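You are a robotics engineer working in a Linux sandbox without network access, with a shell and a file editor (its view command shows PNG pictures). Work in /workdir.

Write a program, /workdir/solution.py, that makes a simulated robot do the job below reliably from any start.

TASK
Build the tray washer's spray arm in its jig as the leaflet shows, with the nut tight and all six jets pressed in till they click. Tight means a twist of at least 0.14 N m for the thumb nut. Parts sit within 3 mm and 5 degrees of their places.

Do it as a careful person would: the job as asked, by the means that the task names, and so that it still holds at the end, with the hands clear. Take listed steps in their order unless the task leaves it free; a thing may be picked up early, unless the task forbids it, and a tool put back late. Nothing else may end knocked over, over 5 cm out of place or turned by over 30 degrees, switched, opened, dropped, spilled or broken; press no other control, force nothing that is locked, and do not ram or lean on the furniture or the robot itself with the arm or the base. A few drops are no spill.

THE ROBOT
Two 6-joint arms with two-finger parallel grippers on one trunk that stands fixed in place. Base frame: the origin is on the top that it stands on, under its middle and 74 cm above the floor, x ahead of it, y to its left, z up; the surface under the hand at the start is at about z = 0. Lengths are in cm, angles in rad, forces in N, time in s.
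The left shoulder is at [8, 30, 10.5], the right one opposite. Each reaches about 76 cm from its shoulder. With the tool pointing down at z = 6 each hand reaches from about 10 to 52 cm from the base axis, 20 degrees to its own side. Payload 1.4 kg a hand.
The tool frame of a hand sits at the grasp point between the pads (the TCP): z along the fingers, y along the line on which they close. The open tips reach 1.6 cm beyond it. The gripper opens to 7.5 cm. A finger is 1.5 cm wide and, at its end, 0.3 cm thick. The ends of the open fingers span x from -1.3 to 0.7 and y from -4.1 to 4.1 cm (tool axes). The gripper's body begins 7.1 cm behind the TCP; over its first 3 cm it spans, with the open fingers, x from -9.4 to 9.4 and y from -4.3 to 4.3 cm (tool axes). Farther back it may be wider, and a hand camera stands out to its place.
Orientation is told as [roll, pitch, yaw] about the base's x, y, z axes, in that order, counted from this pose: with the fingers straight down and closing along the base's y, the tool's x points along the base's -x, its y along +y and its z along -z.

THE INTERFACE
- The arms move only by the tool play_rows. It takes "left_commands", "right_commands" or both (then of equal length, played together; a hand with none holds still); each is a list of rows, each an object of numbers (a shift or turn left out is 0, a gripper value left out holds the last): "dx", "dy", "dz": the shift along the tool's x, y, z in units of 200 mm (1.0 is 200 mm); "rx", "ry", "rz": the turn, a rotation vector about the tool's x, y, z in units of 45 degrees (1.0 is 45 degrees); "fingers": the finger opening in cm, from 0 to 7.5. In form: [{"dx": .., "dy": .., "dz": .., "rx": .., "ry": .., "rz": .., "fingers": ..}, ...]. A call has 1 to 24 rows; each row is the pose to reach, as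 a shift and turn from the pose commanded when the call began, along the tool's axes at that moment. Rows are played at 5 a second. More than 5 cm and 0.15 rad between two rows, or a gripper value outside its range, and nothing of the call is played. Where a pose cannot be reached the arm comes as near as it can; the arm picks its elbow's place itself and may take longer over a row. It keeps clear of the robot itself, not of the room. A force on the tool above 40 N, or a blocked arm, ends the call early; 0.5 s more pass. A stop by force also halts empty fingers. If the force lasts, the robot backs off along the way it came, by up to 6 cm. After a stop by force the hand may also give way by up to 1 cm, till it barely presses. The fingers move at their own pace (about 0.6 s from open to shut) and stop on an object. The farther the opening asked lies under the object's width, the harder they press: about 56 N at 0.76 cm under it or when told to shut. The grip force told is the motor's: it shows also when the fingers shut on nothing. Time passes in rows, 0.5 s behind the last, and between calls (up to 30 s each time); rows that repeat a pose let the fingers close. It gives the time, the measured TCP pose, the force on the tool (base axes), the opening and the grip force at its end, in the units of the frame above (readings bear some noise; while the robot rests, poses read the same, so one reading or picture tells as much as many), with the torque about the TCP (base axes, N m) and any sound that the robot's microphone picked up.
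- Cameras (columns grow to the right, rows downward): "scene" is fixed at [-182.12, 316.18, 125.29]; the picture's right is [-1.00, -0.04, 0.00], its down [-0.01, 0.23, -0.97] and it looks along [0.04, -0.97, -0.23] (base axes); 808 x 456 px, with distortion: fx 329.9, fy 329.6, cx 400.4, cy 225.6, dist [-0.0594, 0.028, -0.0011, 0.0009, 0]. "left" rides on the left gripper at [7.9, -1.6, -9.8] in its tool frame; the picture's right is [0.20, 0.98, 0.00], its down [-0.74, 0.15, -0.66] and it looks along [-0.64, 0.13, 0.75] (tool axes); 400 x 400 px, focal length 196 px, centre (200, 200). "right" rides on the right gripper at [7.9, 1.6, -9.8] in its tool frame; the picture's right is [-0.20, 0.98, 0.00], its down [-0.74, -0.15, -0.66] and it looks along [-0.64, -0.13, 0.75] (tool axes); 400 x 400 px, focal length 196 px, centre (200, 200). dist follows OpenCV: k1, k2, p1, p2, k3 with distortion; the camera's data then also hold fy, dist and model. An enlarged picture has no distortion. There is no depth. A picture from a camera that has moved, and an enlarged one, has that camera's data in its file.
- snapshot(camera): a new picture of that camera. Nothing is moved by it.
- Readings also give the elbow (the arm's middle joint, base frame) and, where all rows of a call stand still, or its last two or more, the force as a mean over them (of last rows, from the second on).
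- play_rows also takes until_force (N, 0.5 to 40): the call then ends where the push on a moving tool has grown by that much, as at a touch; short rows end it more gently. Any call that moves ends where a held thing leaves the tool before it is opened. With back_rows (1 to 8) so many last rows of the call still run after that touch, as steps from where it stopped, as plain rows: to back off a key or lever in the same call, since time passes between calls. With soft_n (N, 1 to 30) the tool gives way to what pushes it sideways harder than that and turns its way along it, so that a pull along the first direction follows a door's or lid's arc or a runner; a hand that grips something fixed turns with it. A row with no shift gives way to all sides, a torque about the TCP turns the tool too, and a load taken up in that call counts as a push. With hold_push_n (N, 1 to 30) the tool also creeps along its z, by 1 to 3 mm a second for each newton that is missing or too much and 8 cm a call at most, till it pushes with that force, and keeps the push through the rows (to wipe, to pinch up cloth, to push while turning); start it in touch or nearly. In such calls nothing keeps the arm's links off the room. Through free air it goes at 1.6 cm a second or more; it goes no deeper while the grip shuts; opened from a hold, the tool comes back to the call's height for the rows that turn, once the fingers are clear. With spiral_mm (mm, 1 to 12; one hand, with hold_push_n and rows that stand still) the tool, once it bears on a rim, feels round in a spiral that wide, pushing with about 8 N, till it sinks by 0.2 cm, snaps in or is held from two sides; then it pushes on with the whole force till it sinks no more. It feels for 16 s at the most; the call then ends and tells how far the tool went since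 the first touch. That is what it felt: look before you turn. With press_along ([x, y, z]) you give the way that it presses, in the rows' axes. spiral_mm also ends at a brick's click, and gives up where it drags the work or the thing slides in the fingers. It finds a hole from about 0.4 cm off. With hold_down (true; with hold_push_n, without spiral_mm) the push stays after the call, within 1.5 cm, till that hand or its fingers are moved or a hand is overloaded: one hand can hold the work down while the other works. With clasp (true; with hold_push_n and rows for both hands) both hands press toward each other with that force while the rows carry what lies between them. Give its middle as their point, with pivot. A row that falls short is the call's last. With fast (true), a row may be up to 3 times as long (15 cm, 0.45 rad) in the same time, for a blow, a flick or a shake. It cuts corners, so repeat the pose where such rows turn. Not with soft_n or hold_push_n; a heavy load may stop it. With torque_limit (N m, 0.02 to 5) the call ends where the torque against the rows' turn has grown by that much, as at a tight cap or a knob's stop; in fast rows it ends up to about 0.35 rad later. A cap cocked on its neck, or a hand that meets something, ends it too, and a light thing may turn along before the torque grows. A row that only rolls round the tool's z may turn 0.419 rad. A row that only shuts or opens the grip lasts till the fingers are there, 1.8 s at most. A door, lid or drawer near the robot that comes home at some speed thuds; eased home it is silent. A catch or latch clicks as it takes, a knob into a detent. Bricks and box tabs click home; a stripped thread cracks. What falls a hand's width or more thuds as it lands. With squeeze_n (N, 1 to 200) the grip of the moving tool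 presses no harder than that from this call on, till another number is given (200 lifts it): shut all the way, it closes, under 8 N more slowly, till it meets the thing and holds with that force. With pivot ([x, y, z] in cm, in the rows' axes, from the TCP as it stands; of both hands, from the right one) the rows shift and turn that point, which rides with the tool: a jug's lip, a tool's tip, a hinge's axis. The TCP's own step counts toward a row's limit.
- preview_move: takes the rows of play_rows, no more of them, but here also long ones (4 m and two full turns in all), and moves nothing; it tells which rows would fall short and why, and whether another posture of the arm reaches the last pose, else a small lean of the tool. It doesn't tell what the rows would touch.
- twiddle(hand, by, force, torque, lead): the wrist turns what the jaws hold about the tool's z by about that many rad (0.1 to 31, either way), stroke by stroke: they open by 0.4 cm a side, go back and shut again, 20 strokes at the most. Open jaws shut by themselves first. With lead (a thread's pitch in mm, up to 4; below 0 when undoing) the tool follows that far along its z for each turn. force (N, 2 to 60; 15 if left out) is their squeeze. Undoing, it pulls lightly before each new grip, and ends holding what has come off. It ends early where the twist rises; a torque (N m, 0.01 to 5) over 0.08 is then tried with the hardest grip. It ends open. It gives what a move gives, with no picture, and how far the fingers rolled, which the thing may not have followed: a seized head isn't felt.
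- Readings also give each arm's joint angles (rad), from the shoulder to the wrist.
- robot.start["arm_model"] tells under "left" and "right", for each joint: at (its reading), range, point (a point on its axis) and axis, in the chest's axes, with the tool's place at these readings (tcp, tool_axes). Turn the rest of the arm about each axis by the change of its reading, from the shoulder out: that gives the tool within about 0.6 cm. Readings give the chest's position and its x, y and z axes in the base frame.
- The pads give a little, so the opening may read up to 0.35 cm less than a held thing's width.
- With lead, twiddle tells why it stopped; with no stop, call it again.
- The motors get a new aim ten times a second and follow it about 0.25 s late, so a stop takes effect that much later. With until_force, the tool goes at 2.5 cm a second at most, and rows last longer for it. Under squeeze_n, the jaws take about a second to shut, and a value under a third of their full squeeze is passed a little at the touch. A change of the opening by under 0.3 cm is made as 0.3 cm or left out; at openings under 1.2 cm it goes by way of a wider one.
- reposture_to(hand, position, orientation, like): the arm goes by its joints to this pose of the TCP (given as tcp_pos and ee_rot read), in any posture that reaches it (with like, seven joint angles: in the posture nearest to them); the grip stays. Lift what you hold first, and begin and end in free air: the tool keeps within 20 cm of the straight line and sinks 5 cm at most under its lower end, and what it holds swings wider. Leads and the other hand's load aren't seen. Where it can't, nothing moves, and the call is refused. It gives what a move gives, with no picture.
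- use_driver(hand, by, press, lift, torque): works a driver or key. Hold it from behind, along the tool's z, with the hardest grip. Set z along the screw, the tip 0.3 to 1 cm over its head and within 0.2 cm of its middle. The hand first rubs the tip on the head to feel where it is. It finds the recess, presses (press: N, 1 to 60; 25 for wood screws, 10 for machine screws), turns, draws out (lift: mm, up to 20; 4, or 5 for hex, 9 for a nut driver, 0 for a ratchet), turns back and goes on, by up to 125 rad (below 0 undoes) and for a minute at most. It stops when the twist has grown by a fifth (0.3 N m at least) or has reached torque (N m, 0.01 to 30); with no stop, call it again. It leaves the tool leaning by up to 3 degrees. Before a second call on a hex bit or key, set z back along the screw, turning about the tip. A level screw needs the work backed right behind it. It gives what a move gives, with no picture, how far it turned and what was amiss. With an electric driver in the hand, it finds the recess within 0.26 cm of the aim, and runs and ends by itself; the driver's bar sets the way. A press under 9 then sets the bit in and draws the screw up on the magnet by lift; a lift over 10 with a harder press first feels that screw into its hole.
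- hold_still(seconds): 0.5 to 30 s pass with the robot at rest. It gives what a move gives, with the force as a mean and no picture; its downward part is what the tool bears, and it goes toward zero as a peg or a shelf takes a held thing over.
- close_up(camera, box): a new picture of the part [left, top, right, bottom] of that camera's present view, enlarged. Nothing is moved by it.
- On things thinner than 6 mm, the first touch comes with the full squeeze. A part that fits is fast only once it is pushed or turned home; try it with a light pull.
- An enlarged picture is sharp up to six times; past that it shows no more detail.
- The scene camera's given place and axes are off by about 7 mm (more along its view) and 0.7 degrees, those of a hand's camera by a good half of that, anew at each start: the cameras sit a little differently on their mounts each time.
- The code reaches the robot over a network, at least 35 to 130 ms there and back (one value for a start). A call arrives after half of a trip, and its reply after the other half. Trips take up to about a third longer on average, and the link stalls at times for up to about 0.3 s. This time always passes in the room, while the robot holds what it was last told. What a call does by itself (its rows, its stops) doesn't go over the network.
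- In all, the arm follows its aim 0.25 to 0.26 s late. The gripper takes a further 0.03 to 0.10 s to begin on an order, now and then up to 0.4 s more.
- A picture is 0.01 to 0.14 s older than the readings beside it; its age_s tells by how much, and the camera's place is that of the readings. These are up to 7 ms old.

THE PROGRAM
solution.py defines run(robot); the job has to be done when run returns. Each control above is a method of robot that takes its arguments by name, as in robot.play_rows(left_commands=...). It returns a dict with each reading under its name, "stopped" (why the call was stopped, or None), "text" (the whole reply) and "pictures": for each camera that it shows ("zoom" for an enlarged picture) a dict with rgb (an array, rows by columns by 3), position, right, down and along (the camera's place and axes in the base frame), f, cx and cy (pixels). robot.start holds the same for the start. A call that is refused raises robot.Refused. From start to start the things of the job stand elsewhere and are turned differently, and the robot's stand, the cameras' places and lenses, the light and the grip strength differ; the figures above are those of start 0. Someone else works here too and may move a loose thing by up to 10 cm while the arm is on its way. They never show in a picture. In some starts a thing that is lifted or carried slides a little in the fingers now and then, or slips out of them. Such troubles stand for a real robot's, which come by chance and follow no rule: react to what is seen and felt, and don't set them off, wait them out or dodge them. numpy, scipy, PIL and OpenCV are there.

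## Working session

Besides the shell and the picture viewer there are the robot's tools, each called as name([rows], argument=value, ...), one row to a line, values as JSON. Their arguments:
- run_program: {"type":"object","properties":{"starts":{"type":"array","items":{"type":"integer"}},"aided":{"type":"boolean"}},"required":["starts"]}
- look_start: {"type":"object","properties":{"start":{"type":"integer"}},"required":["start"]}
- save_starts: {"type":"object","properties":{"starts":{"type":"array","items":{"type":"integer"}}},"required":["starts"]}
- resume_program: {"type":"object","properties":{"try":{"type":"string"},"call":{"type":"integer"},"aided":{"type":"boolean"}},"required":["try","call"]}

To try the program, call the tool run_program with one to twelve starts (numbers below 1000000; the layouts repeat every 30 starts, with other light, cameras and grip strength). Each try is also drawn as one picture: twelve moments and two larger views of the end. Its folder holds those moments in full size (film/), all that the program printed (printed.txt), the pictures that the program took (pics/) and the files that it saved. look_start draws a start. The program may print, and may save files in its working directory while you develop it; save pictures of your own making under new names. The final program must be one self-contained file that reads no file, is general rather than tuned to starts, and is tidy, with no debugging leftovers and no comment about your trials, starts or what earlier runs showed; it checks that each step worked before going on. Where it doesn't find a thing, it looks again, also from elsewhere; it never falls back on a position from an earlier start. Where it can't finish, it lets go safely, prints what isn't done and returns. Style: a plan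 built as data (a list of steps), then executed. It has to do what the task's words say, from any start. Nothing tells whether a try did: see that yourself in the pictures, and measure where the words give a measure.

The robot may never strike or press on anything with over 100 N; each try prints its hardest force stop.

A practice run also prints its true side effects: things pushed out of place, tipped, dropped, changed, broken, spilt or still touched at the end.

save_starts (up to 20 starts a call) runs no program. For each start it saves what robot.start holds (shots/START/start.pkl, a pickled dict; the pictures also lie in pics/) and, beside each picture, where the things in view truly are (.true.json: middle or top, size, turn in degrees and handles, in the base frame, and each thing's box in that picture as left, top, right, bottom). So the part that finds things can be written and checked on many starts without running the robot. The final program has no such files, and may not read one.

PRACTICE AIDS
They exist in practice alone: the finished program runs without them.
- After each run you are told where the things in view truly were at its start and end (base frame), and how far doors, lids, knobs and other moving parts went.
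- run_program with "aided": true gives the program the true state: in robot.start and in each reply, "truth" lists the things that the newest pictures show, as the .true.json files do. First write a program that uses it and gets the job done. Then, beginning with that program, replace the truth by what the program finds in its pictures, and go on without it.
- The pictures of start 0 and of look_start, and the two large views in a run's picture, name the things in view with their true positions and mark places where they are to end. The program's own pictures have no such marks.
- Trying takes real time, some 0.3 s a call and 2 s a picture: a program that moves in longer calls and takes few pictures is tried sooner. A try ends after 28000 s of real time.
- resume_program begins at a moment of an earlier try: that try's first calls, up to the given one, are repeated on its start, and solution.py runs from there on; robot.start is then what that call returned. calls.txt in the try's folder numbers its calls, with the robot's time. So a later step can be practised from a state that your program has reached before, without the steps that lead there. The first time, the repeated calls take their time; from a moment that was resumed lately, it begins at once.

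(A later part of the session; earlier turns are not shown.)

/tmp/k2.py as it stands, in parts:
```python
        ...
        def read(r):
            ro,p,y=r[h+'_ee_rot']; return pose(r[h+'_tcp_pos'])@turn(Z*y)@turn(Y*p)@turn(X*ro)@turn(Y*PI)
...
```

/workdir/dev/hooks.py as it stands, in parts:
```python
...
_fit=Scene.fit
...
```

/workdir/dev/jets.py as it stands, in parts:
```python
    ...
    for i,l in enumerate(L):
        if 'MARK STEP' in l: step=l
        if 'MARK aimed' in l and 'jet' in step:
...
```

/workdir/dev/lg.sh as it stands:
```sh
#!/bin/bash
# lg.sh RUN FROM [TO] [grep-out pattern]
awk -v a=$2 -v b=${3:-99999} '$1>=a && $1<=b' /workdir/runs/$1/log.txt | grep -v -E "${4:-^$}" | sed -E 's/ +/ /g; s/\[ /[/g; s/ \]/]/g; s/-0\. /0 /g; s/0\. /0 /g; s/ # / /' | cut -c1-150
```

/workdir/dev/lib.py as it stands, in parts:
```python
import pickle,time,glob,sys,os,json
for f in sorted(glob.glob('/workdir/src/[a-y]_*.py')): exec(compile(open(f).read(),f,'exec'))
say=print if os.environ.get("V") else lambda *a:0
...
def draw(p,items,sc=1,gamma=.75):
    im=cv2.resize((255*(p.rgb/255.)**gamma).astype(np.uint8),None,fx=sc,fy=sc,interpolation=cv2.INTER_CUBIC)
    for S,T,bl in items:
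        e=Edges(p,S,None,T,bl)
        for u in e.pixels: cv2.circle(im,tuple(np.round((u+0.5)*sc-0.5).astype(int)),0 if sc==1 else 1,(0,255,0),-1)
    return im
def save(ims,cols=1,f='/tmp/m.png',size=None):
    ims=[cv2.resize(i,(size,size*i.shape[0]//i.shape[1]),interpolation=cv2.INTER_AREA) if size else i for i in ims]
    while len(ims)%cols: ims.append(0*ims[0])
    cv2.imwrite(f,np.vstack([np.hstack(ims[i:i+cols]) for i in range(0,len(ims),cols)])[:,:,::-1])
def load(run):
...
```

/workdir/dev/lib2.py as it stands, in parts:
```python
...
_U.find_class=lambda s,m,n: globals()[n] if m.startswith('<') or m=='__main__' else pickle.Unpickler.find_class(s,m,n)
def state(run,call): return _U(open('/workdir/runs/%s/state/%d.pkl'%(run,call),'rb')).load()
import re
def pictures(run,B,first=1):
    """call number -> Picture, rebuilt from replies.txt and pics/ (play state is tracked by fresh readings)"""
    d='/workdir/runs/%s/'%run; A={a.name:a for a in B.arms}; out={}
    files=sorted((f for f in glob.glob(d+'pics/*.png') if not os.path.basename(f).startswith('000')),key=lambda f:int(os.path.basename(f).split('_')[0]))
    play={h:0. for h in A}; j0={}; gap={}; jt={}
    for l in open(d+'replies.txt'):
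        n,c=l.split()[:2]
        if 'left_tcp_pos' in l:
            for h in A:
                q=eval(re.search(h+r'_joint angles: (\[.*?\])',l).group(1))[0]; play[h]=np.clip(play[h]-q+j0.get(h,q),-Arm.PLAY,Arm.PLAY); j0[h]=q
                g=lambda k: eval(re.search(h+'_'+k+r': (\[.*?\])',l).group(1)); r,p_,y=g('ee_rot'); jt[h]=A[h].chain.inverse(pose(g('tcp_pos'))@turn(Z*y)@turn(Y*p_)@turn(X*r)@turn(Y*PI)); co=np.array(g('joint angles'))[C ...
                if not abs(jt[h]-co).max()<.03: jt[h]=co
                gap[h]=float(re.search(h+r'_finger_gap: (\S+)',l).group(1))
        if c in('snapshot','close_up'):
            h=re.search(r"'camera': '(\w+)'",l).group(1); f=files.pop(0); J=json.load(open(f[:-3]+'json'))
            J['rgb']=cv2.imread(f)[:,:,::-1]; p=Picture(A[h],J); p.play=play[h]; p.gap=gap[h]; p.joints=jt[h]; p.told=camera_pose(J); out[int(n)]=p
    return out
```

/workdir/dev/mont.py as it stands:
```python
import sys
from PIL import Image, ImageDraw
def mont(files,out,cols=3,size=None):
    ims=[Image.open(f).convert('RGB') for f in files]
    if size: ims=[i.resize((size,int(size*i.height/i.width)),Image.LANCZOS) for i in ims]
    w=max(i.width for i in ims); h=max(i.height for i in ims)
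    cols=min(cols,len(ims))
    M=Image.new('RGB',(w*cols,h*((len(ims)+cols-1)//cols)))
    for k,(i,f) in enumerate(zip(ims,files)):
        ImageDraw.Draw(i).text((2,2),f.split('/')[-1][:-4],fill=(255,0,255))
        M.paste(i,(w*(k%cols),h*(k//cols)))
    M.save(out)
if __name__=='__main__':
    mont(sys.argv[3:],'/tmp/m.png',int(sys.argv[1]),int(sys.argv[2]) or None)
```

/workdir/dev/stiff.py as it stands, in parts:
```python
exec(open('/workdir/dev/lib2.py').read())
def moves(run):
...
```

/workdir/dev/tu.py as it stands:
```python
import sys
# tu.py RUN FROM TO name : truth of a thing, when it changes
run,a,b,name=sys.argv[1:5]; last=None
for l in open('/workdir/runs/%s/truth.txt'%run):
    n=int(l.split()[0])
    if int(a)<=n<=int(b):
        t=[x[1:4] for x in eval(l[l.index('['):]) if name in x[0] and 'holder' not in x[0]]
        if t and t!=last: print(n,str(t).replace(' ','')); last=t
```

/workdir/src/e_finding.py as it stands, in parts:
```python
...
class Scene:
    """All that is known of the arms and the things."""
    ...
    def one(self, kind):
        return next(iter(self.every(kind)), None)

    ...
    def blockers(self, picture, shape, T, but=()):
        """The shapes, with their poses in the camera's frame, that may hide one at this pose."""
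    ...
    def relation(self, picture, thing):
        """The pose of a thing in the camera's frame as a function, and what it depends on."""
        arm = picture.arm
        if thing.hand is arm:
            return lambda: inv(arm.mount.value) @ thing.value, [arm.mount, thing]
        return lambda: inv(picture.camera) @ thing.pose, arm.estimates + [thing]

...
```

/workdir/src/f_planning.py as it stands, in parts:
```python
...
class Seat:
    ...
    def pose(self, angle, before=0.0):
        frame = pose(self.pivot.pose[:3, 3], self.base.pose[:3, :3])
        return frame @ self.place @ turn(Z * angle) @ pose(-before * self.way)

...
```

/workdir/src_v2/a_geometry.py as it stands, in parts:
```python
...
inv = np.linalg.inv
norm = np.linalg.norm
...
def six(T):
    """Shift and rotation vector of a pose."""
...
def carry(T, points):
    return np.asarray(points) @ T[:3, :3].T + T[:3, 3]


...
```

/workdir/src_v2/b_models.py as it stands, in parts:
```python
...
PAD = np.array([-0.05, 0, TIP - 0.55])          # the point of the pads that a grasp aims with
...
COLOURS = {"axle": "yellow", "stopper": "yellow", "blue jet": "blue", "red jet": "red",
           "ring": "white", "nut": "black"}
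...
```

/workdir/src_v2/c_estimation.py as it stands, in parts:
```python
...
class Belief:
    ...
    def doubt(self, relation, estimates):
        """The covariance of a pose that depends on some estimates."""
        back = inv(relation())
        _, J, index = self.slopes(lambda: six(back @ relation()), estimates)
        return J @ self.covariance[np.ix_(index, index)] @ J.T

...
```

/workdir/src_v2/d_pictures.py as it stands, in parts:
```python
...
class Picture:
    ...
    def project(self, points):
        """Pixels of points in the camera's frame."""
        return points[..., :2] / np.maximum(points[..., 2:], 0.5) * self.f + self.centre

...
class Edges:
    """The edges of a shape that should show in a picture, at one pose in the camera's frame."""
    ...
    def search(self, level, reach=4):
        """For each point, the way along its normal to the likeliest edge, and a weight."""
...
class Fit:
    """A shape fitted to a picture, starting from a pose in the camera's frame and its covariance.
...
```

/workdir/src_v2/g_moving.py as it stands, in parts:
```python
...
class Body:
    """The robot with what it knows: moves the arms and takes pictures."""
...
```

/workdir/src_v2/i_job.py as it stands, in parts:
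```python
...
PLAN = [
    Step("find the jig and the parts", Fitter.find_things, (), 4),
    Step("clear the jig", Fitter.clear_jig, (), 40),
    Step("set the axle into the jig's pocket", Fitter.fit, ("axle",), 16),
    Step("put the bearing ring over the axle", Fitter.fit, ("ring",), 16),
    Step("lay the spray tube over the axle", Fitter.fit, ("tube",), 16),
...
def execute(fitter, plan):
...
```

```bash
cd /workdir && dev/lg.sh 032_start9 165 215 'fit (holder|tube)|route' | head -50; python dev/tu.py 032_start9 175 300 ring | awk 'NR%3==1' | head -24;  python dev/tu.py 032_start9 175 300 axle | head
```

```text
165 touch left 4.02 lag 0.14 [0.1 -0.09 0.04 0 0 -0.] [0.5 3.3 0.3]
166 touch left 3.98 lag 0.40 [0.12 -0.09 0.05 0 0.01 -0.] [3.6 3.6 1.1]
167 touch left 3.94 lag 0.66 [0.11 -0.09 0.04 0 0.01 -0.] [1.5 4.8 1.9]
168 touch left 3.91 lag 0.92 [0.07 -0.09 0.03 0 0.01 -0.] [0.4 2.9 1.6]
169 touch left 3.90 lag 1.21 [0.04 -0.08 0.02 0 0.01 0.] [1.3 2.9 2.6]
170 touch left 3.87 lag 1.49 [0.04 -0.1 0.02 0 0.01 -0.] [1.3 3.9 3.6]
171 touch left 3.85 lag 1.77 [0.03 -0.11 0.01 0 0.01 -0.] [1. 2.7 4.]
172 touch left 3.83 lag 2.04 [-0.11 0.15 -0.04 -0.01 -0.01 -0.] [-2.8 -2.9 1.7]
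173 touch left 3.86 lag 2.37 [0.01 0.07 0 0 0 -0.] [1.9 4.4 4.7]
174 touch left 3.78 lag 2.60 [-0.01 0.04 0 -0.01 0 -0.] [0 2.2 6.1]
177 hop [-0.22 0.02 -0.]
181 touch left 3.96 lag 0.34 [0.05 -0.01 0.02 0 0 0.] [-1.8 -1.9 -0.6]
182 touch left 3.93 lag 0.60 [0.06 0.08 0.02 0 0 -0.] [-0.1 1.7 2.4]
183 touch left 3.89 lag 0.87 [0.08 0.01 0.03 0 0.02 -0.01] [1.8 4.2 2.8]
184 touch left 3.85 lag 1.13 [0.01 0.06 0 0 0.01 0.] [-4. -3.8 0.]
185 touch left 3.88 lag 1.46 [-0.02 0.1 -0.01 0 0.01 0.] [3.5 5.3 4.]
186 touch left 3.87 lag 1.74 [0.01 0.06 0.01 -0.01 0.01 -0.] [4.1 5.2 5.7]
187 hop [-0.09 0.2 -0.]
191 touch left 4.00 lag 0.19 [-0.03 -0.12 -0.01 0 0 0.] [2.3 4.2 1.3]
192 touch left 3.97 lag 0.46 [0 0 0 -0.01 0 -0.] [2. 3. 2.6]
193 touch left 3.99 lag 0.79 [0.04 0.01 0.02 0 0.01 -0.] [4.5 5.7 1.4]
194 touch left 3.91 lag 1.00 [0 0.03 0 0 0.01 0.] [1.4 0.4 1.2]
195 touch left 3.88 lag 1.28 [-0.01 0.07 0 0 0.01 -0.] [-1.8 -2.8 0.1]
196 touch left 3.87 lag 1.57 [0.01 0.1 0 0 0.01 -0.] [-1.4 -1.3 1.6]
197 touch left 3.89 lag 1.88 [0.03 0.12 0.01 -0.01 0 -0.] [1.4 2.2 4.8]
198 touch left 3.80 lag 2.09 [0.03 0.06 0.01 -0.01 0 -0.] [-1.6 -3.9 2.]
199 touch left 3.80 lag 2.40 [0.04 0.05 0.01 0 0 -0.] [0.4 -2.2 3.7]
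200 touch left 3.77 lag 2.66 [0.07 0.07 0.03 0 0 0.] [-1.3 -5. 5.]
201 hop [0.13 0.18 0.]
205 touch left 3.93 lag 0.03 [0.03 -0.05 0.01 0 0 0.] [2.5 3.5 2.6]
206 touch left 3.89 lag 0.29 [0.03 -0.02 0.01 0 0 -0.] [-1.8 -2.1 -0.3]
207 touch left 3.90 lag 0.60 [0.02 -0.06 0.01 0 0 -0.01] [2.9 3.6 2.9]
208 touch left 3.82 lag 0.82 [0.06 -0.15 0.02 0 0.01 -0.] [-4.6 -5. -0.4]
209 touch left 3.78 lag 1.08 [0.08 -0.05 0.03 0 0.01 -0.] [-4.1 -6.2 -0.7]
210 touch left 3.81 lag 1.41 [0.08 -0.08 0.03 0 0.01 -0.] [0.8 -0.2 3.8]
211 touch left 3.77 lag 1.67 [0.08 -0.03 0.03 0 0.01 -0.] [-3.1 -3.6 1.9]
212 touch left 3.77 lag 1.97 [0.1 -0.05 0.04 0 0 -0.] [-1.1 -1.3 4.8]
213 touch left 3.76 lag 2.26 [0.15 -0.13 0.06 0 0.01 -0.] [2.6 1.8 5.8]
214 touch left 3.71 lag 2.51 [0.16 -0.12 0.06 0 0.01 0.] [-1.6 -4. 4.6]
175 [[[32.4,18.2,7.2],-104.0,1]]
178 [[[32.3,18.0,7.3],-104.0,1]]
182 [[[32.7,18.5,7.1],-103.0,1]]
188 [[[32.6,18.5,7.4],-103.0,1]]
191 [[[32.4,18.5,7.1],-103.0,0]]
202 [[[32.8,18.5,7.6],-103.0,1]]
205 [[[32.7,18.5,7.1],-103.0,1]]
209 [[[32.8,18.6,7.1],-103.0,2]]
218 [[[32.8,18.4,7.4],-102.0,1]]
229 [[[32.8,18.5,7.1],-103.0,2]]
233 [[[32.8,18.1,7.7],-102.0,1]]
237 [[[32.8,18.3,7.1],-102.0,2]]
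247 [[[32.8,18.3,7.1],-102.0,2]]
252 [[[32.7,18.5,7.1],-102.0,2]]
261 [[[32.5,18.3,7.4],-101.0,2]]
264 [[[32.7,-12.9,1.5],-117.0,4]]
267 [[[32.7,-12.7,0.7],-117.0,4]]
271 [[[32.5,-12.3,0.7],-116.0,1]]
294 [[[32.5,18.6,10.6],-85.0,1]]
300 [[[32.6,18.9,9.3],-85.0,0]]
175 [[[32.5,18.8,4.7],90.0,3]]
176 [[[32.4,18.5,4.8],90.0,8]]
177 [[[32.4,18.2,5.0],90.0,15]]
178 [[[32.4,18.7,4.7],90.0,5]]
179 [[[32.5,18.8,4.7],90.0,2]]
180 [[[32.5,18.9,4.6],90.0,0]]
182 [[[32.5,19.0,4.6],90.0,0]]
187 [[[32.5,18.9,4.6],90.0,0]]
188 [[[32.5,19.0,4.6],90.0,0]]
217 [[[32.5,18.9,4.6],90.0,1]]
```

```bash
cd /workdir && dev/lg.sh 032_start8 262 304 'fit (holder)|route|strain 0' | cut -c1-110 | head -40; dev/lg.sh 032_start9 125 160 'fit (holder|tube)|route|strain 0' | cut -c1-110| head -40; ls runs/032_start8/fits | awk '$1>"0270" && $1<"0306"' | tr '\n' ' '; echo; ls runs/032_start9/fits | awk '$1>"0130" && $1<"0166"' | tr '\n' ' '
```

```text
262 fit tube q 0.88 ev 630/745 strain 7.9 [-0.09 -0.19 0.1 -0.58 -0.14 -0.25]
267 fit tube q 0.84 ev 654/786 strain 8.0 [-0.05 -0.24 0.04 -0.67 -0.13 -0.37]
269 at grasp [0.24 -0.01 0.15 0 0 0.]
270 grip tube 2.55 2.60 [-0.24 0.01 -0.15 0 0 -0.]
273 fit tube q 0.89 ev 669/683 strain 4.1 [-0.06 0.07 -0.05 -2.29 -0.77 -0.43]
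273 fit tube q 0.91 ev 671/683 strain 2.2 [-0.01 0.15 -0.08 -2.26 -1.89 -0.4]
276 fit tube q 0.87 ev 646/754 strain 2.2 [0.02 0.09 -0.02 0.03 -0.83 -0.06]
278 fit jig q 0.93 ev 687/893 strain 1.6 [0.09 0.09 -0.08 0.14 -0.02 0.22]
278 fit tube q 0.80 ev 646/754 strain 1.7 [-0.04 -0.03 0.03 0.23 -0.04 0.17]
278 fit tube q 0.79 ev 648/859 strain 2.8 [0.06 0.06 -0.05 0 -2.08 0.14]
278 miss 0.24
281 fit jig q 0.95 ev 798/838 strain 2.6 [-0.02 0.11 -0.09 0.28 0.2 0.13]
281 fit tube q 0.81 ev 615/760 strain 1.8 [-0.08 -0.06 0.04 -0.13 1.17 0.1]
281 miss 0.15
284 fit jig q 0.96 ev 410/326 strain 11.9 [-0.07 0.05 -0.18 0.01 1.02 -0.33]
284 fit tube q 0.70 ev 415/701 strain 18.5 [0.09 0.16 -0.06 0.51 0.9 -0.31]
284 fit tube q 0.78 ev 593/750 strain 2.5 [-0.08 -0.4 0 -2.36 0.26 0.41]
284 miss 0.38
287 fit jig q 0.58 ev 131/335 strain 10.0 [0.41 0.04 0.03 0.15 -0.42 -0.01]
287 fit tube q 0.79 ev 601/705 strain 1.3 [-0.06 -0.01 0 -0.07 0.2 0.47]
287 miss 0.38
290 fit jig q 0.86 ev 473/377 strain 13.8 [-0.26 0.09 -0.01 0.49 0.91 0.12]
290 fit tube q 0.83 ev 616/701 strain 1.0 [-0.05 -0.01 0 -0.1 0.11 0.39]
290 miss 0.21
293 fit jig q 0.91 ev 420/325 strain 2.8 [-0.04 0.03 -0.04 0.25 0.22 0.34]
293 miss 0.04
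293 MARK aimed clock 343 real 381 cpu 34
294 touch left 4.37 lag 0.19 [-0.06 -0.02 0.03 0 0 -0.] [0.1 -0.6 0.1]
295 touch left 4.37 lag 0.50 [-0.08 -0.02 0.04 0 0 -0.] [1. 1.9 2.8]
296 touch left 4.36 lag 0.78 [-0.09 0 0.04 0 -0.01 -0.] [2. 2.8 4.9]
297 touch left 4.34 lag 1.06 [-0.09 0 0.05 0 -0.01 0.] [0.5 -1. 2.]
298 touch left 4.32 lag 1.34 [-0.08 0 0.04 0 -0.01 0.] [0.3 0.2 3.1]
299 touch left 4.32 lag 1.64 [-0.08 -0.02 0.04 0 -0.01 0.] [-0.9 -0.9 4.2]
300 touch left 4.29 lag 1.92 [-0.05 -0.08 0.02 0 -0.01 -0.] [-1.7 -2.5 4.4]
301 touch left 4.26 lag 2.19 [-0.06 -0.05 0.03 0 -0.01 -0.] [-4.5 -5.8 3.2]
302 touch left 4.28 lag 2.51 [-0.07 -0.06 0.04 0 -0.01 -0.] [0.5 0.6 6.7]
303 hop [-0.2 0.1 -0.]
132 at grasp [-0.01 0.07 -0.04 0 0 -0.]
133 grip ring 3.22 3.40 [0.01 -0.07 0.04 0 0 0.]
141 fit jig q 0.68 ev 598/919 strain 21.2 [1.22 -0.6 0.51 0.34 -0.89 -0.29]
142 fit jig q 0.75 ev 586/837 strain 11.2 [0.06 -0.06 -0.14 -0.15 -0.41 0.19]
142 miss 1.30
145 fit jig q 0.81 ev 961/1201 strain 12.2 [-0.01 0.14 -0.28 -0.5 -0.85 0.04]
145 miss 0.48
148 fit jig q 0.68 ev 920/1414 strain 7.5 [0.2 0.01 -0.12 -0.18 -0.69 0.2]
148 miss 0.17
151 fit jig q 0.78 ev 1185/1410 strain 12.4 [0.21 0.34 -0.1 0.09 -0.51 0.07]
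151 fit ring q 0.89 ev 1444/1679 strain 1.0 [0 0.01 0.04 0.41 0.52 -0.14]
151 miss 0.22
154 fit jig q 0.75 ev 1116/1366 strain 5.4 [0.09 0.18 -0.1 0.1 -0.49 -0.08]
154 miss 0.58
157 fit jig q 0.87 ev 1069/1381 strain 15.0 [0.33 0.37 0.04 0.65 -0.8 -0.11]
157 miss 0.25
159 MARK aimed clock 171 real 207 cpu 21
160 touch left 5.72 lag 0.00 [0.1 0.37 0.04 -0.01 0.01 -0.] [0.9 1.1 -0.5]
0273.jpg 0276.jpg 0277.jpg 0278.jpg 0281.jpg 0284.jpg 0287.jpg 0290.jpg 0293.jpg 
0131.jpg 0135.jpg 0140.jpg 0141.jpg 0142.jpg 0145.jpg 0148.jpg 0151.jpg 0154.jpg 0157.jpg 
```

```bash
cd /workdir && python dev/mont.py 4 330 runs/032_start8/fits/027{6,8}.jpg runs/032_start8/fits/02{84,93}.jpg runs/032_start9/fits/01{41,42,48,57}.jpg; dev/lg.sh 032_start9 133 157 'fit (holder|tube|ring)' | cut -c1-110| grep -E "axle|route"
```

```text
135 route 3.60 0 2 [2.62 1.46]
```

View /tmp/m.png

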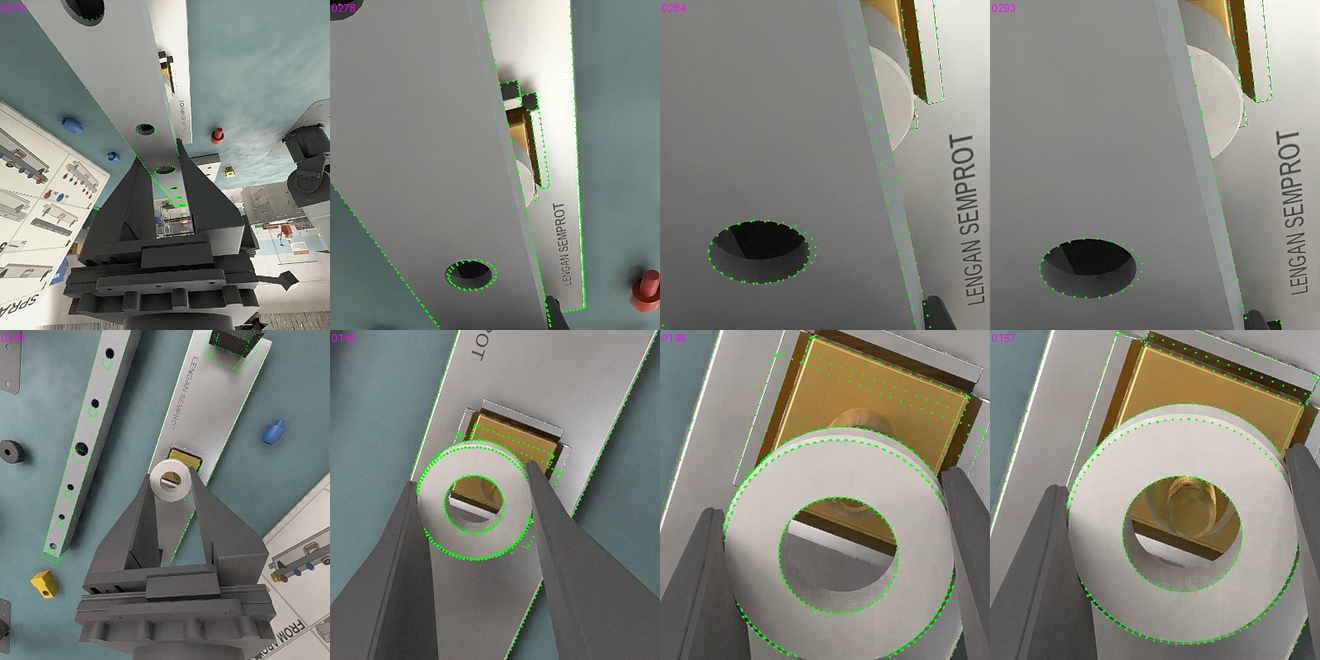

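```bash
cd /workdir && sed -i "s#glob.glob('/workdir/src/\[a-y\]_\*.py')#glob.glob('/workdir/'+os.environ.get('SRC','src')+'/[a-y]_*.py')#" dev/lib.py && cat > dev/replay.py <<'EOF'
exec(open('/workdir/dev/lib2.py').read())
import ast
class Halt(BaseException): pass
class Fake:
    class Refused(Exception): pass
    def __init__(s,run,at,upto):
        d='/workdir/runs/%s/'%run; s.n,s.upto,s.R=at,upto,{}
        files=sorted((f for f in glob.glob(d+'pics/*.png') if not os.path.basename(f).startswith('000')),key=lambda f:int(os.path.basename(f).split('_')[0]))
        for l in open(d+'replies.txt'):
            n,c=l.split()[:2]; s.R[int(n)]=(c,l,files.pop(0) if c in('snapshot','close_up') else None)
    def __getattr__(s,control):
        def f(**kw):
            s.n+=1
            if s.n>s.upto: raise Halt
            if s.n not in s.R: raise s.Refused('x')
            c,l,file=s.R[s.n]
            if c!=control: print('DIVERGED at',s.n,c,control); raise Halt
            text=l[l.index('} ')+2:].replace(' | ','\n'); r=dict(text=text,stopped=next((x for x in text.split('\n') if x.startswith('stopped')),None))
            for x in text.split('\n'):
                k,_,v=x.partition(': ')
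                try: r[k]=ast.literal_eval(v.strip())
                except Exception: pass
            if file:
                J=json.load(open(file[:-3]+'json')); J['rgb']=cv2.imread(file)[:,:,::-1]; r['pictures']={'zoom':J,kw['camera']:J}
            return r
        return f
Body.call=_call; mark=lambda *a:0
FITS=[]
_Fit=Fit.__init__
def replay(run,upto,keep=lambda n:False):
    """runs the program on the recorded replies from the last step's start up to a call; FITS gets (call,picture,thing,problem,fit)"""
    m=[(int(l.split()[0]),int(l.split()[3])) for l in open('/workdir/runs/%s/log.txt'%run) if 'MARK STEP' in l and int(l.split()[0])<upto][-1]
    B=state(run,m[0]); B.robot=R=Fake(run,m[0],upto)
    for t in B.scene.things: t.__dict__.setdefault('angle',0.)
    def fit(self,picture,thing):
        f=_fit(self,picture,thing)
        if keep(R.n) and f.expected>=30:
            rel,es=self.relation(picture,thing); T=rel()
            FITS.append((R.n,picture,thing,(picture,thing.shape,COLOURS.get(thing.kind),T,2*self.belief.doubt(rel,es)+np.diag(np.repeat([0.04,0.004],3)**2),self.blockers(picture,thing.shape,T,[thing])),f))
        return f
    Scene.fit=fit
    try: execute(B,PLAN[m[1]:])
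    except Halt: pass
    Scene.fit=_fit
    return B
def show(F,sc=1):
    n,p,t,pr,f=F; d=six(inv(pr[3])@f.pose); print(n,t.kind,'q %.2f strain %.1f'%(f.quality,f.strain),'step',d[:3],np.degrees(d[3:]),'sd',np.sqrt(np.diag(pr[4]))*np.repeat([1,57],3))
    return [draw(p,[(pr[1],T,pr[5])],sc) for T in (pr[3],f.pose)]
EOF
cat > /tmp/t3.py <<'EOF'
exec(open('/workdir/dev/replay.py').read())
B=replay('032_start9',142,lambda n:n in(141,)); ims=[]
for F in FITS: ims+=show(F,1.5)
save(ims[:2],2)
EOF
python /tmp/t3.py
```

```text
141 jig q 0.68 strain 21.2 step [-0.61 -1.21  0.51] [-0.9  -0.33 -0.29] sd [0.27 0.35 0.34 0.55 0.57 0.42]
141 tube q 0.76 strain 4.9 step [0.13 0.08 0.08] [ 0.33 -0.19  0.12] sd [0.09 0.09 0.12 0.43 0.38 0.33]
```

View /tmp/m.png

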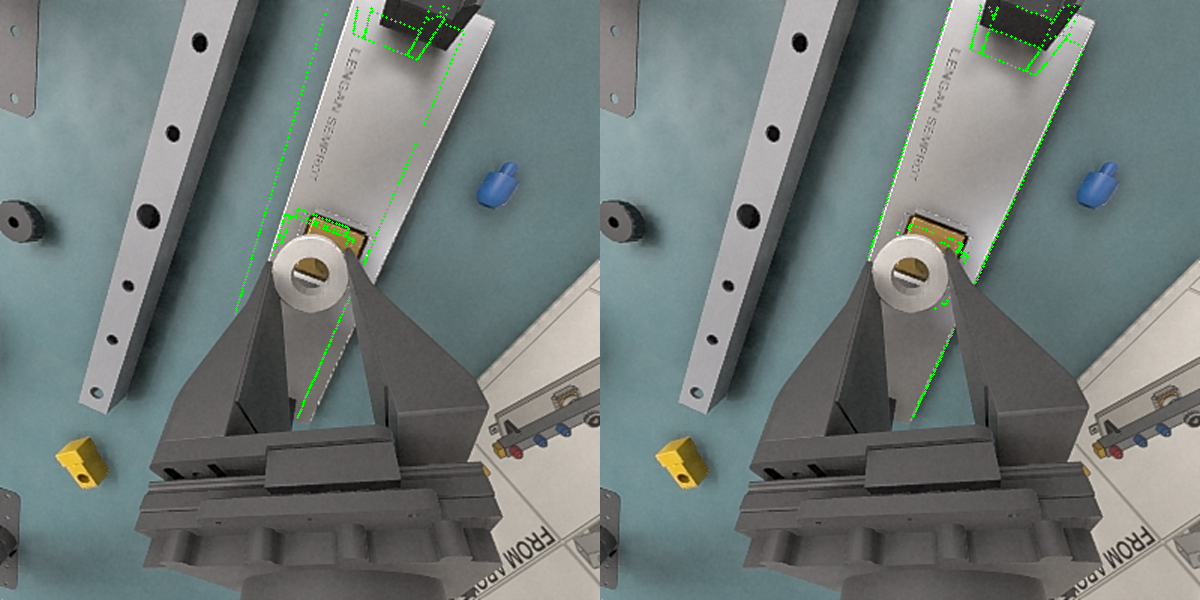

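```bash
cd /workdir && cat > dev/strain.py <<'EOF'
import sys,glob,re,numpy as np
np.set_printoptions(precision=2,suppress=True,linewidth=200)
A=[]
for d in sorted(glob.glob('/workdir/runs/%s_start*'%sys.argv[1])):
    fresh=False; S=[]
    for l in open(d+'/log.txt'):
        if '# route' in l: fresh=True
        m=re.search(r'fit (\w+).* q (\S+) ev (\d+)/(\d+) strain (\S+) \[(.*)\]',l)
        if m and m.group(1)=='jig' and fresh and int(m.group(4))>300:
            v=np.array(m.group(6).split(),float); S.append((int(l.split()[0]),float(m.group(2)),float(m.group(5)),np.linalg.norm(v[:3]))); fresh=False
    S=np.array(S); A+=list(S); print(d[-8:],len(S),'med strain %.1f step %.2f'%tuple(np.median(S[:,2:],0)),' '.join('%d:q%.2f/s%.0f/%.1f'%tuple(s) for s in S if s[2]>12 or s[1]<0.7))
A=np.array(A); print(np.percentile(A[:,2],[50,75,90,97]),np.percentile(A[:,3],[50,75,90,97]),np.percentile(A[:,1],[3,10,25,50]))
EOF
python dev/strain.py 032
```

```text
_start10 17 med strain 2.5 step 0.20 127:q0.66/s2/0.2 135:q0.69/s5/0.4 255:q0.65/s3/0.2
_start11 18 med strain 1.5 step 0.16 302:q0.68/s1/0.1 350:q0.69/s1/0.2 401:q0.67/s1/0.2 500:q0.69/s2/0.2 548:q0.56/s3/0.3
_start12 8 med strain 3.4 step 0.24 185:q0.61/s4/0.2 287:q0.50/s2/0.2 440:q0.64/s4/0.3
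_start13 19 med strain 0.7 step 0.13 185:q0.68/s1/0.3 313:q0.68/s0/0.2 421:q0.67/s0/0.1
2_start2 13 med strain 3.6 step 0.24 302:q0.69/s4/0.3 322:q0.67/s2/0.2
2_start3 14 med strain 1.7 step 0.19 610:q0.65/s2/0.2 652:q0.68/s3/0.1 674:q0.66/s1/0.2 716:q0.66/s4/0.2
2_start4 12 med strain 3.3 step 0.26 827:q0.84/s16/0.4
2_start5 15 med strain 2.7 step 0.23 138:q0.64/s1/0.3
2_start6 14 med strain 2.9 step 0.20 
2_start7 10 med strain 2.0 step 0.20 232:q0.69/s1/0.1 826:q0.64/s7/0.2 876:q0.65/s3/0.3
2_start8 18 med strain 2.2 step 0.18 1130:q0.69/s2/0.2 1182:q0.69/s2/0.2
2_start9 13 med strain 4.6 step 0.23 59:q0.65/s4/0.4 83:q0.68/s6/0.2 141:q0.68/s21/1.5 389:q0.64/s3/0.1 835:q0.57/s2/0.1 962:q0.83/s15/0.4
[ 2.3   4.1   6.6  10.49] [0.2  0.28 0.36 0.46] [0.64 0.67 0.73 0.81]
```

```bash
cd /workdir && cat > dev/hops.sh <<'EOF'
#!/bin/bash
for d in /workdir/runs/$1_start*; do awk -v r=$(basename $d) '/MARK STEP/{s=$5" "$6" "$7" "$8} /MARK aimed/{if(h)printf "%s %d %s: %d; ",r,n,ps,h; h=0;n=$1;ps=s} /# hop/{h++} END{if(h)printf "%s %d %s: %d; ",r,n,ps,h}' $d/log.txt; done; echo
EOF
chmod +x dev/hops.sh; dev/hops.sh 032
cat > /tmp/t4.py <<'EOF'
exec(open('/workdir/dev/replay.py').read())
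R=collections.defaultdict(list)
for run in ('032_start6','032_start10','032_start5'):
    L=[l.split() for l in open('runs/%s/log.txt'%run) if 'MARK' in l]
    for a,b in zip(L,L[1:]):
        if a[2]=='STEP' and a[3] in('7','9','10') and b[2]=='aimed':
            FITS.clear(); replay(run,int(b[0])-1,lambda n:n>int(b[0])-20)
            for n,p,t,pr,f in FITS:
                if t.kind=='tube' and p.enlarged and f.quality>.8:
                    e=Edges(p,t.shape,None,f.pose,pr[5]); w,s=e.search(1); P=t.shape.points[e.index]
                    for x in (0,5.5,10.5,16.2):
                        for sg in (-1,1):
                            m=t.shape.rim[e.index]&(abs(P[:,0]-sg*x)<1)&(s>.4)&(P[:,2]>2.5)
                            if m.sum()>18:
                                u=p.project(carry(f.pose,[sg*x,0,2.6])); rad=np.sign(((e.pixels[m]-u)*e.normals[m]).sum(1))
                                A=np.c_[rad,e.normals[m]]; c=np.linalg.lstsq(A,w[m]/e.scale[m],rcond=None)[0]; R[x].append((c[0],norm(c[1:])))
for x in R: print(x,len(R[x]),np.median(R[x],0),np.std(R[x],0))
EOF
python /tmp/t4.py
```

```text
032_start11 244 lay the spray tube: 2; 032_start12 223 lay the spray tube: 4; 032_start4 138 put the bearing ring: 2; 032_start4 209 lay the spray tube: 1; 032_start6 232 lay the spray tube: 5; 032_start8 293 lay the spray tube: 6; 032_start8 446 lay the spray tube: 14; 032_start9 159 put the bearing ring: 6; 032_start9 360 lay the spray tube: 1; 
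16.2 17 [-0.01  0.01] [0.02 0.02]
10.5 2 [-0.01  0.01] [0. 0.]
```

```bash
cd /workdir && cat > dev/aimerr.py <<'EOF'
"""aimerr.py RUNPREFIX STEP: error of (held part - axle) after each picture of the first line-up, in the jig's axes"""
exec(open('/workdir/dev/replay.py').read())
step=sys.argv[2]; name={'3':'ring','4':'tube','5':'nut'}[step]
for d in sorted(glob.glob('/workdir/runs/%s_start*'%sys.argv[1])):
    run=os.path.basename(d); L=[l.split() for l in open(d+'/log.txt') if 'MARK' in l]
    m=[int(b[0]) for a,b in zip(L,L[1:]) if a[2]=='STEP' and a[3]==step and b[2]=='aimed']
    if not m: continue
    T={int(l.split()[0]):eval(l[l.index('['):]) for l in open(d+'/truth.txt')}; out=[]
    _m=Scene.measure
    def meas(self,p,t,*a,**k):
        r=_m(self,p,t,*a,**k); n=_R[0].n; held=[x for x in self.things if x.hand and x.kind==name]
        if held and n in T:
            tr={k:[np.array(x[1]) for x in T[n] if k in x[0]] for k in(name,'axle')}
            if tr[name] and tr['axle'] and norm((tr[name][0]-tr['axle'][0])[:2])<3:
                e=self.one('jig').pose[:3,:3].T@((held[0].middle-self.one('axle').middle)-(tr[name][0]-tr['axle'][0]))
                if out and out[-1][0]==n: out.pop()
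                out.append((n,e,held[0]))
        return r
    Scene.measure=meas; _R=[None]; _F=Fake.__init__
    def fi(s,*a): _F(s,*a); _R[0]=s
    Fake.__init__=fi
    replay(run,m[0]); Scene.measure=_m; Fake.__init__=_F
    if out:
        g=out[-1][2].grasp.held; print(run[4:],'x%.1f lean%.1f'%(carry(g,PAD)[0],np.arcsin(g[2,0])),' '.join('%.1f,%.1f,%.1f|'%tuple(o[1]) for o in out).replace('0.','.').replace('-.0','.0'))
EOF
python dev/aimerr.py 032 4; python dev/aimerr.py 032 3
```

```text
start10 x-2.5 lean-0.2 .0,-.1,.0| .0,.0,-.1| -.1,.0,.0| .0,.0,.0| .0,.0,.1| -.1,.0,.1|
start11 x0.0 lean0.2 .3,.0,.2| .3,.1,.3| .3,.0,.4| .3,.0,.5| .3,.1,.5|
start12 x-2.5 lean-0.2 .1,-.1,.0| .0,.0,-.2| -.1,.0,-.1| -.1,.0,.0| -.2,.0,.0| -.2,.0,.0| -.2,.0,.0|
start2 x2.5 lean-0.2 .0,-.1,.1| .1,-.1,.0| .2,-.1,.1| .2,.1,.1| .2,.0,.1|
start3 x0.0 lean0.4 .1,-.1,.3| .3,-.1,-.1| .5,-.1,.3| .1,-.1,.1| .1,-.1,.1|
start4 x0.0 lean-0.4 -.2,.0,.1| -.3,-.1,.1| -.2,.1,.1| -.3,.0,.1| -.3,.1,.1| -.2,.1,.1|
start5 x-2.5 lean-0.2 .1,-.1,.0| .0,.0,-.1| -.2,.0,.2| -.2,.1,.2| -.1,.0,.3| -.2,.0,.2|
start6 x2.5 lean-0.2 -.2,-.1,.0| -.2,-.1,.1| -.3,.0,.2| -.3,.0,.2| -.3,.1,.2|
start7 x0.0 lean-0.4 -.2,-.2,.0| .0,-.1,-.1| .0,-.1,-.1| .1,-.1,.1| .1,-.1,.2| .2,-.1,.2| .2,-.1,.2|
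start8 x0.0 lean-0.4 -.1,-.1,.2| -.2,.0,.1| -.2,.1,.1| -.3,.0,.2| -.6,.1,.2| -.6,.4,.2| -.6,.1,.1| -.6,.1,.2|
start9 x0.0 lean0.2 -.2,.0,.1| .0,.0,.0| .0,.1,.0| -.1,.0,.1| -.1,.1,.1| -.1,.1,.1|
start10 x0.0 lean0.2 .2,.0,-.1| .0,.0,.0| .0,.0,.0| .1,.0,.0| .1,.0,.0| .1,.0,.1| .1,.0,.1|
start11 x0.0 lean-0.2 -.2,-.1,-.1| -.1,.0,.0| -.1,.0,.0| .0,.0,.0| -.1,.0,.0| -.1,.1,.1| .0,.0,.1| -.1,.1,.1|
start12 x0.0 lean-0.2 .3,-.1,.0| .1,-.1,.0| .1,.0,.1| .0,.1,.1| .1,.2,.2| .1,.2,.2|
start2 x0.0 lean-0.2 .0,-.2,.1| .0,.0,.0| -.1,.0,.1| -.2,.0,.2| -.1,.0,.2| -.1,.0,.2|
start3 x0.0 lean-0.0 .1,-.1,-.2| .0,.0,.0| .0,.0,.0| .0,.1,.0| .0,.0,.0| .0,.0,.0|
start4 x0.0 lean-0.2 .1,.1,.0| .0,.0,.0| .0,.0,.1| .1,.1,.1| .1,.1,.1| .1,.1,.1| .1,.1,.1|
start5 x0.0 lean0.2 .1,-.1,.0| .0,-.1,-.1| .0,-.1,-.1| .1,-.1,.0| .1,.0,.1| .1,.0,.0|
start6 x-0.0 lean-0.2 .0,.0,.0| .0,.0,.1| .0,.0,.1| .0,.1,.1| .0,.1,.1| .0,.1,.1| .0,.1,.1|
start7 x-0.0 lean-0.2 -.2,-.1,.0| -.1,.0,.0| -.1,.0,.0| -.1,.0,.1| -.1,.0,.1| -.1,.0,.1|
start8 x0.0 lean-0.4 .1,-.2,.0| .0,.0,.1| .0,.1,.1| -.1,.0,.1| -.1,.1,.1| -.1,.0,.1| -.1,.1,.1|
start9 x0.0 lean0.4 .4,-1.2,.3| 1.1,-.1,-.1| 1.1,-.1,-.1| .7,-.1,.0| .7,-.1,.0| .4,-.1,.0| .4,-.1,.1| .3,-.1,.0|
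```

```bash
cd /workdir && dev/lg.sh 032_start10 805 850 'fit (jig|tube|holder)|route' | cut -c1-120 | head -22; echo; dev/lg.sh 032_start2 925 965 'fit (jig|tube|holder)|route' | cut -c1-120| head -30; python dev/tu.py 032_start2 925 975 red | cut -c1-100 | head; echo; dev/lg.sh 032_start7 872 890 'fit (jig|tube|holder)|route' | cut -c1-120| head -14
```

```text
805 push 13 left 0.38 [-0.08 0.01 -0.09 -0.01 0 0.] [-0.3 0.1 14.] 
806 push 15 left 0.17 [-0.09 0.02 -0.1 -0.01 0 0.] [0 -2.8 14.4] 
807 REPLY None ['heard: snap']
807 push 17 left -0.10 [-0.09 0.06 -0.1 -0.01 0 -0.01] [-0.6 -0.1 16.4] heard: snap
808 eased 0.29 [0.5 -2.9 0.1]
808 eased 0.29 [0.5 -2.9 0.1]
811 fit blue jet q 0.98 ev 809/632 strain 2.1 [-0.06 -0.01 0.33 0.16 0.01 1.17]
811 seated [-0.03 -0.01 0.2 0 0 0.01]
811 MARK STEP 13 press a red jet in clock 1052 real 1077 cpu 58
816 ['red jet 0.95 195', 'red jet 0.17 14', 'red jet 0.16 150', 'red jet 0.12 239']
816 fit red jet q 0.95 ev 747/779 strain 0.4 [0.04 -0.04 0.06 -0.2 -0.13 -4.99]
816 fit red jet q 0.95 ev 747/807 strain 0.5 [0.04 -0.04 -0.33 -3.19 -0.73 -5.01]
816 plan red jet [35.84 8.71 1.1] take [0 0.] home [1.71 1.74] direct 3.14
818 TROUBLE press a red jet in Trouble('the red jet does not lie as expected')
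822 ['red jet 0.94 180', 'red jet 0.14 14', 'red jet 0.10 315', 'red jet 0.11 239']
822 fit red jet q 0.94 ev 640/623 strain 0.2 [0.03 -0.03 0.03 0.01 0.08 -1.47]
822 fit red jet q 0.95 ev 643/805 strain 0.9 [0.03 -0.03 -0.36 -11.91 0.35 -1.51]
822 plan red jet [36.52 -7.01 1.1] take [0 0.] home [1.71 1.74] direct 3.49
824 TROUBLE press a red jet in Trouble('the red jet does not lie as expected')
827 ['red jet 0.94 180', 'red jet 0.10 224', 'red jet 0.15 14', 'red jet 0.09 315']
827 fit red jet q 0.94 ev 632/676 strain 0.3 [0.02 0.01 -0.05 0.06 0.15 -1.46]
827 fit red jet q 0.95 ev 636/803 strain 1.1 [0.02 0.01 -0.44 11.67 0.06 -1.39]

925 REPLY None ['heard: snap']
925 push 15 left -0.36 [-0.02 -0.22 -0.02 0.02 -0.01 0.01] [-2.6 1.7 14.9] heard: snap
926 eased 0.00 [-3.3 0.3 1.6]
926 eased 0.00 [-3.3 0.3 1.6]
929 fit red jet q 0.99 ev 721/720 strain 0.9 [0.01 0.01 0.04 -0.3 0.76 -0.4]
929 seated [0.01 -0.01 0.04 0.01 0 -0.]
929 MARK STEP 14 press a red jet in clock 1190 real 1197 cpu 58
933 ['red jet 0.94 0', 'red jet 0.07 224', 'red jet 0.15 165', 'red jet 0.17 285']
933 fit red jet q 0.92 ev 668/729 strain 0.5 [-0.01 0 0.05 -0.17 -0.01 2.6]
933 fit red jet q 0.94 ev 669/839 strain 0.4 [0.01 0.01 -0.25 6.78 -1.44 2.55]
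933 plan red jet [14.72 29.72 1.1] take [0.54 inf] home [1.74 1.97] direct inf
935 fit red jet q 0.99 ev 747/749 strain 3.8 [-0.09 0 0.08 0.16 0.92 -0.13]
938 fit red jet q 0.99 ev 848/851 strain 2.5 [-0.01 0.05 0.01 -0.01 0.6 -0.24]
940 fit red jet q 0.97 ev 837/851 strain 3.8 [-0.05 -0.05 0.06 0.27 0.78 0.07]
941 at grasp [0 0.01 0.04 0 0 0.]
942 grip red jet 2.43 2.20 [0.01 -0.11 -0.03 -0.15 0 0.37]
942 TROUBLE press a red jet in Trouble('the fingers have missed the red jet')
947 ['red jet 0.97 0', 'red jet 0.16 165', 'red jet 0.07 210', 'red jet 0.13 285']
947 fit red jet q 0.94 ev 635/619 strain 1.3 [0.01 -0.01 0.04 -0.07 0.65 2.88]
947 fit red jet q 0.97 ev 617/746 strain 0.5 [0.01 -0.01 -0.36 4.15 0.94 2.89]
947 plan red jet [14.63 30.05 1.1] take [2.71 inf] home [1.74 1.97] direct inf
949 fit red jet q 0.99 ev 747/751 strain 2.5 [-0.02 -0.08 0.05 0.08 0.63 0.21]
952 fit red jet q 0.99 ev 839/843 strain 2.1 [-0.03 -0.01 0.04 -0.4 0.55 -0.24]
957 fit red jet q 0.94 ev 806/854 strain 3.5 [-0.02 0 0.04 -0.43 0.6 0.49]
957 at grasp [-0.01 -0.03 0.06 0 0 -0.]
958 grip red jet 2.37 2.20 [0.03 -0.07 -0.05 -0.16 0 0.37]
960 fit red jet q 0.28 ev 265/1037 strain 6.7 [-0.13 -0.11 0.09 -1.44 3.11 0.35]
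960 fit red jet q 0.37 ev 354/1009 strain 37.2 [-0.11 0.08 -0.14 -2.35 -0.14 -11.9]
960 TROUBLE press a red jet in Trouble('the red jet has slipped in the fingers')
960 TROUBLE press a red jet in Trouble('the red jet cannot be fitted as it is held')
925 [[[14.9,30.0,1.1],-178.0,90],[[32.4,-12.1,6.4],-57.0,0]]
942 [[[14.9,30.0,1.1],-130.0,90],[[32.4,-12.1,6.4],-57.0,0]]
943 [[[14.8,30.4,1.1],93.0,90],[[32.4,-12.1,6.4],-57.0,0]]
944 [[[14.8,30.3,1.1],93.0,90],[[32.4,-12.1,6.4],-57.0,0]]
958 [[[14.9,30.3,1.1],94.0,90],[[32.4,-12.1,6.4],-57.0,0]]
959 [[[14.9,30.3,4.5],94.0,90],[[32.4,-12.1,6.4],-57.0,0]]
960 [[[14.9,30.3,4.6],94.0,90],[[32.4,-12.1,6.4],-57.0,0]]
961 [[[26.2,14.0,16.5],97.0,60],[[32.4,-12.1,6.4],-57.0,0]]
962 [[[19.4,18.4,4.9],-52.0,90],[[32.4,-12.1,6.4],-57.0,0]]
963 [[[19.3,18.5,1.9],-53.0,90],[[32.4,-12.1,6.4],-57.0,0]]

873 fit blue jet q 0.96 ev 784/645 strain 2.5 [-0.08 -0.05 0.33 -0.71 0 -0.93]
873 seated [-0.03 0 0.17 0 0 -0.01]
873 MARK STEP 11 press a blue jet in clock 1141 real 1121 cpu 51
877 ['blue jet 0.98 165', 'blue jet 0.43 344', 'blue jet 0.23 29', 'blue jet 0.23 119']
877 fit blue jet q 0.98 ev 802/827 strain 4.0 [0.06 0.08 0.16 0.22 -0.13 5.5]
877 fit blue jet q 0.98 ev 800/876 strain 0.4 [0.06 0.08 -0.25 -0.19 -0.06 5.48]
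877 plan blue jet [39.94 6.74 0.96] take [0 0.] home [1.68 1.73] direct inf
880 fit blue jet q 0.94 ev 346/422 strain 3.2 [-0.24 0.03 0.03 0.13 0.56 0.04]
882 TROUBLE press a blue jet in Trouble('the blue jet does not lie as expected')
889 ['blue jet 0.94 300', 'blue jet 0.28 150', 'blue jet 0.23 105', 'blue jet 0.39 210']
889 fit blue jet q 0.94 ev 535/565 strain 0.6 [0.02 -0.02 0.1 -0.2 -0.15 3.76]
889 fit blue jet q 0.94 ev 539/623 strain 1.1 [0.03 -0.02 -0.27 -8.17 12.4 3.62]
889 plan blue jet [42.95 -5.97 0.96] take [inf inf] home [1.68 1.73] direct inf
889 TROUBLE press a blue jet in Trouble('no hand can take the blue jet')
```

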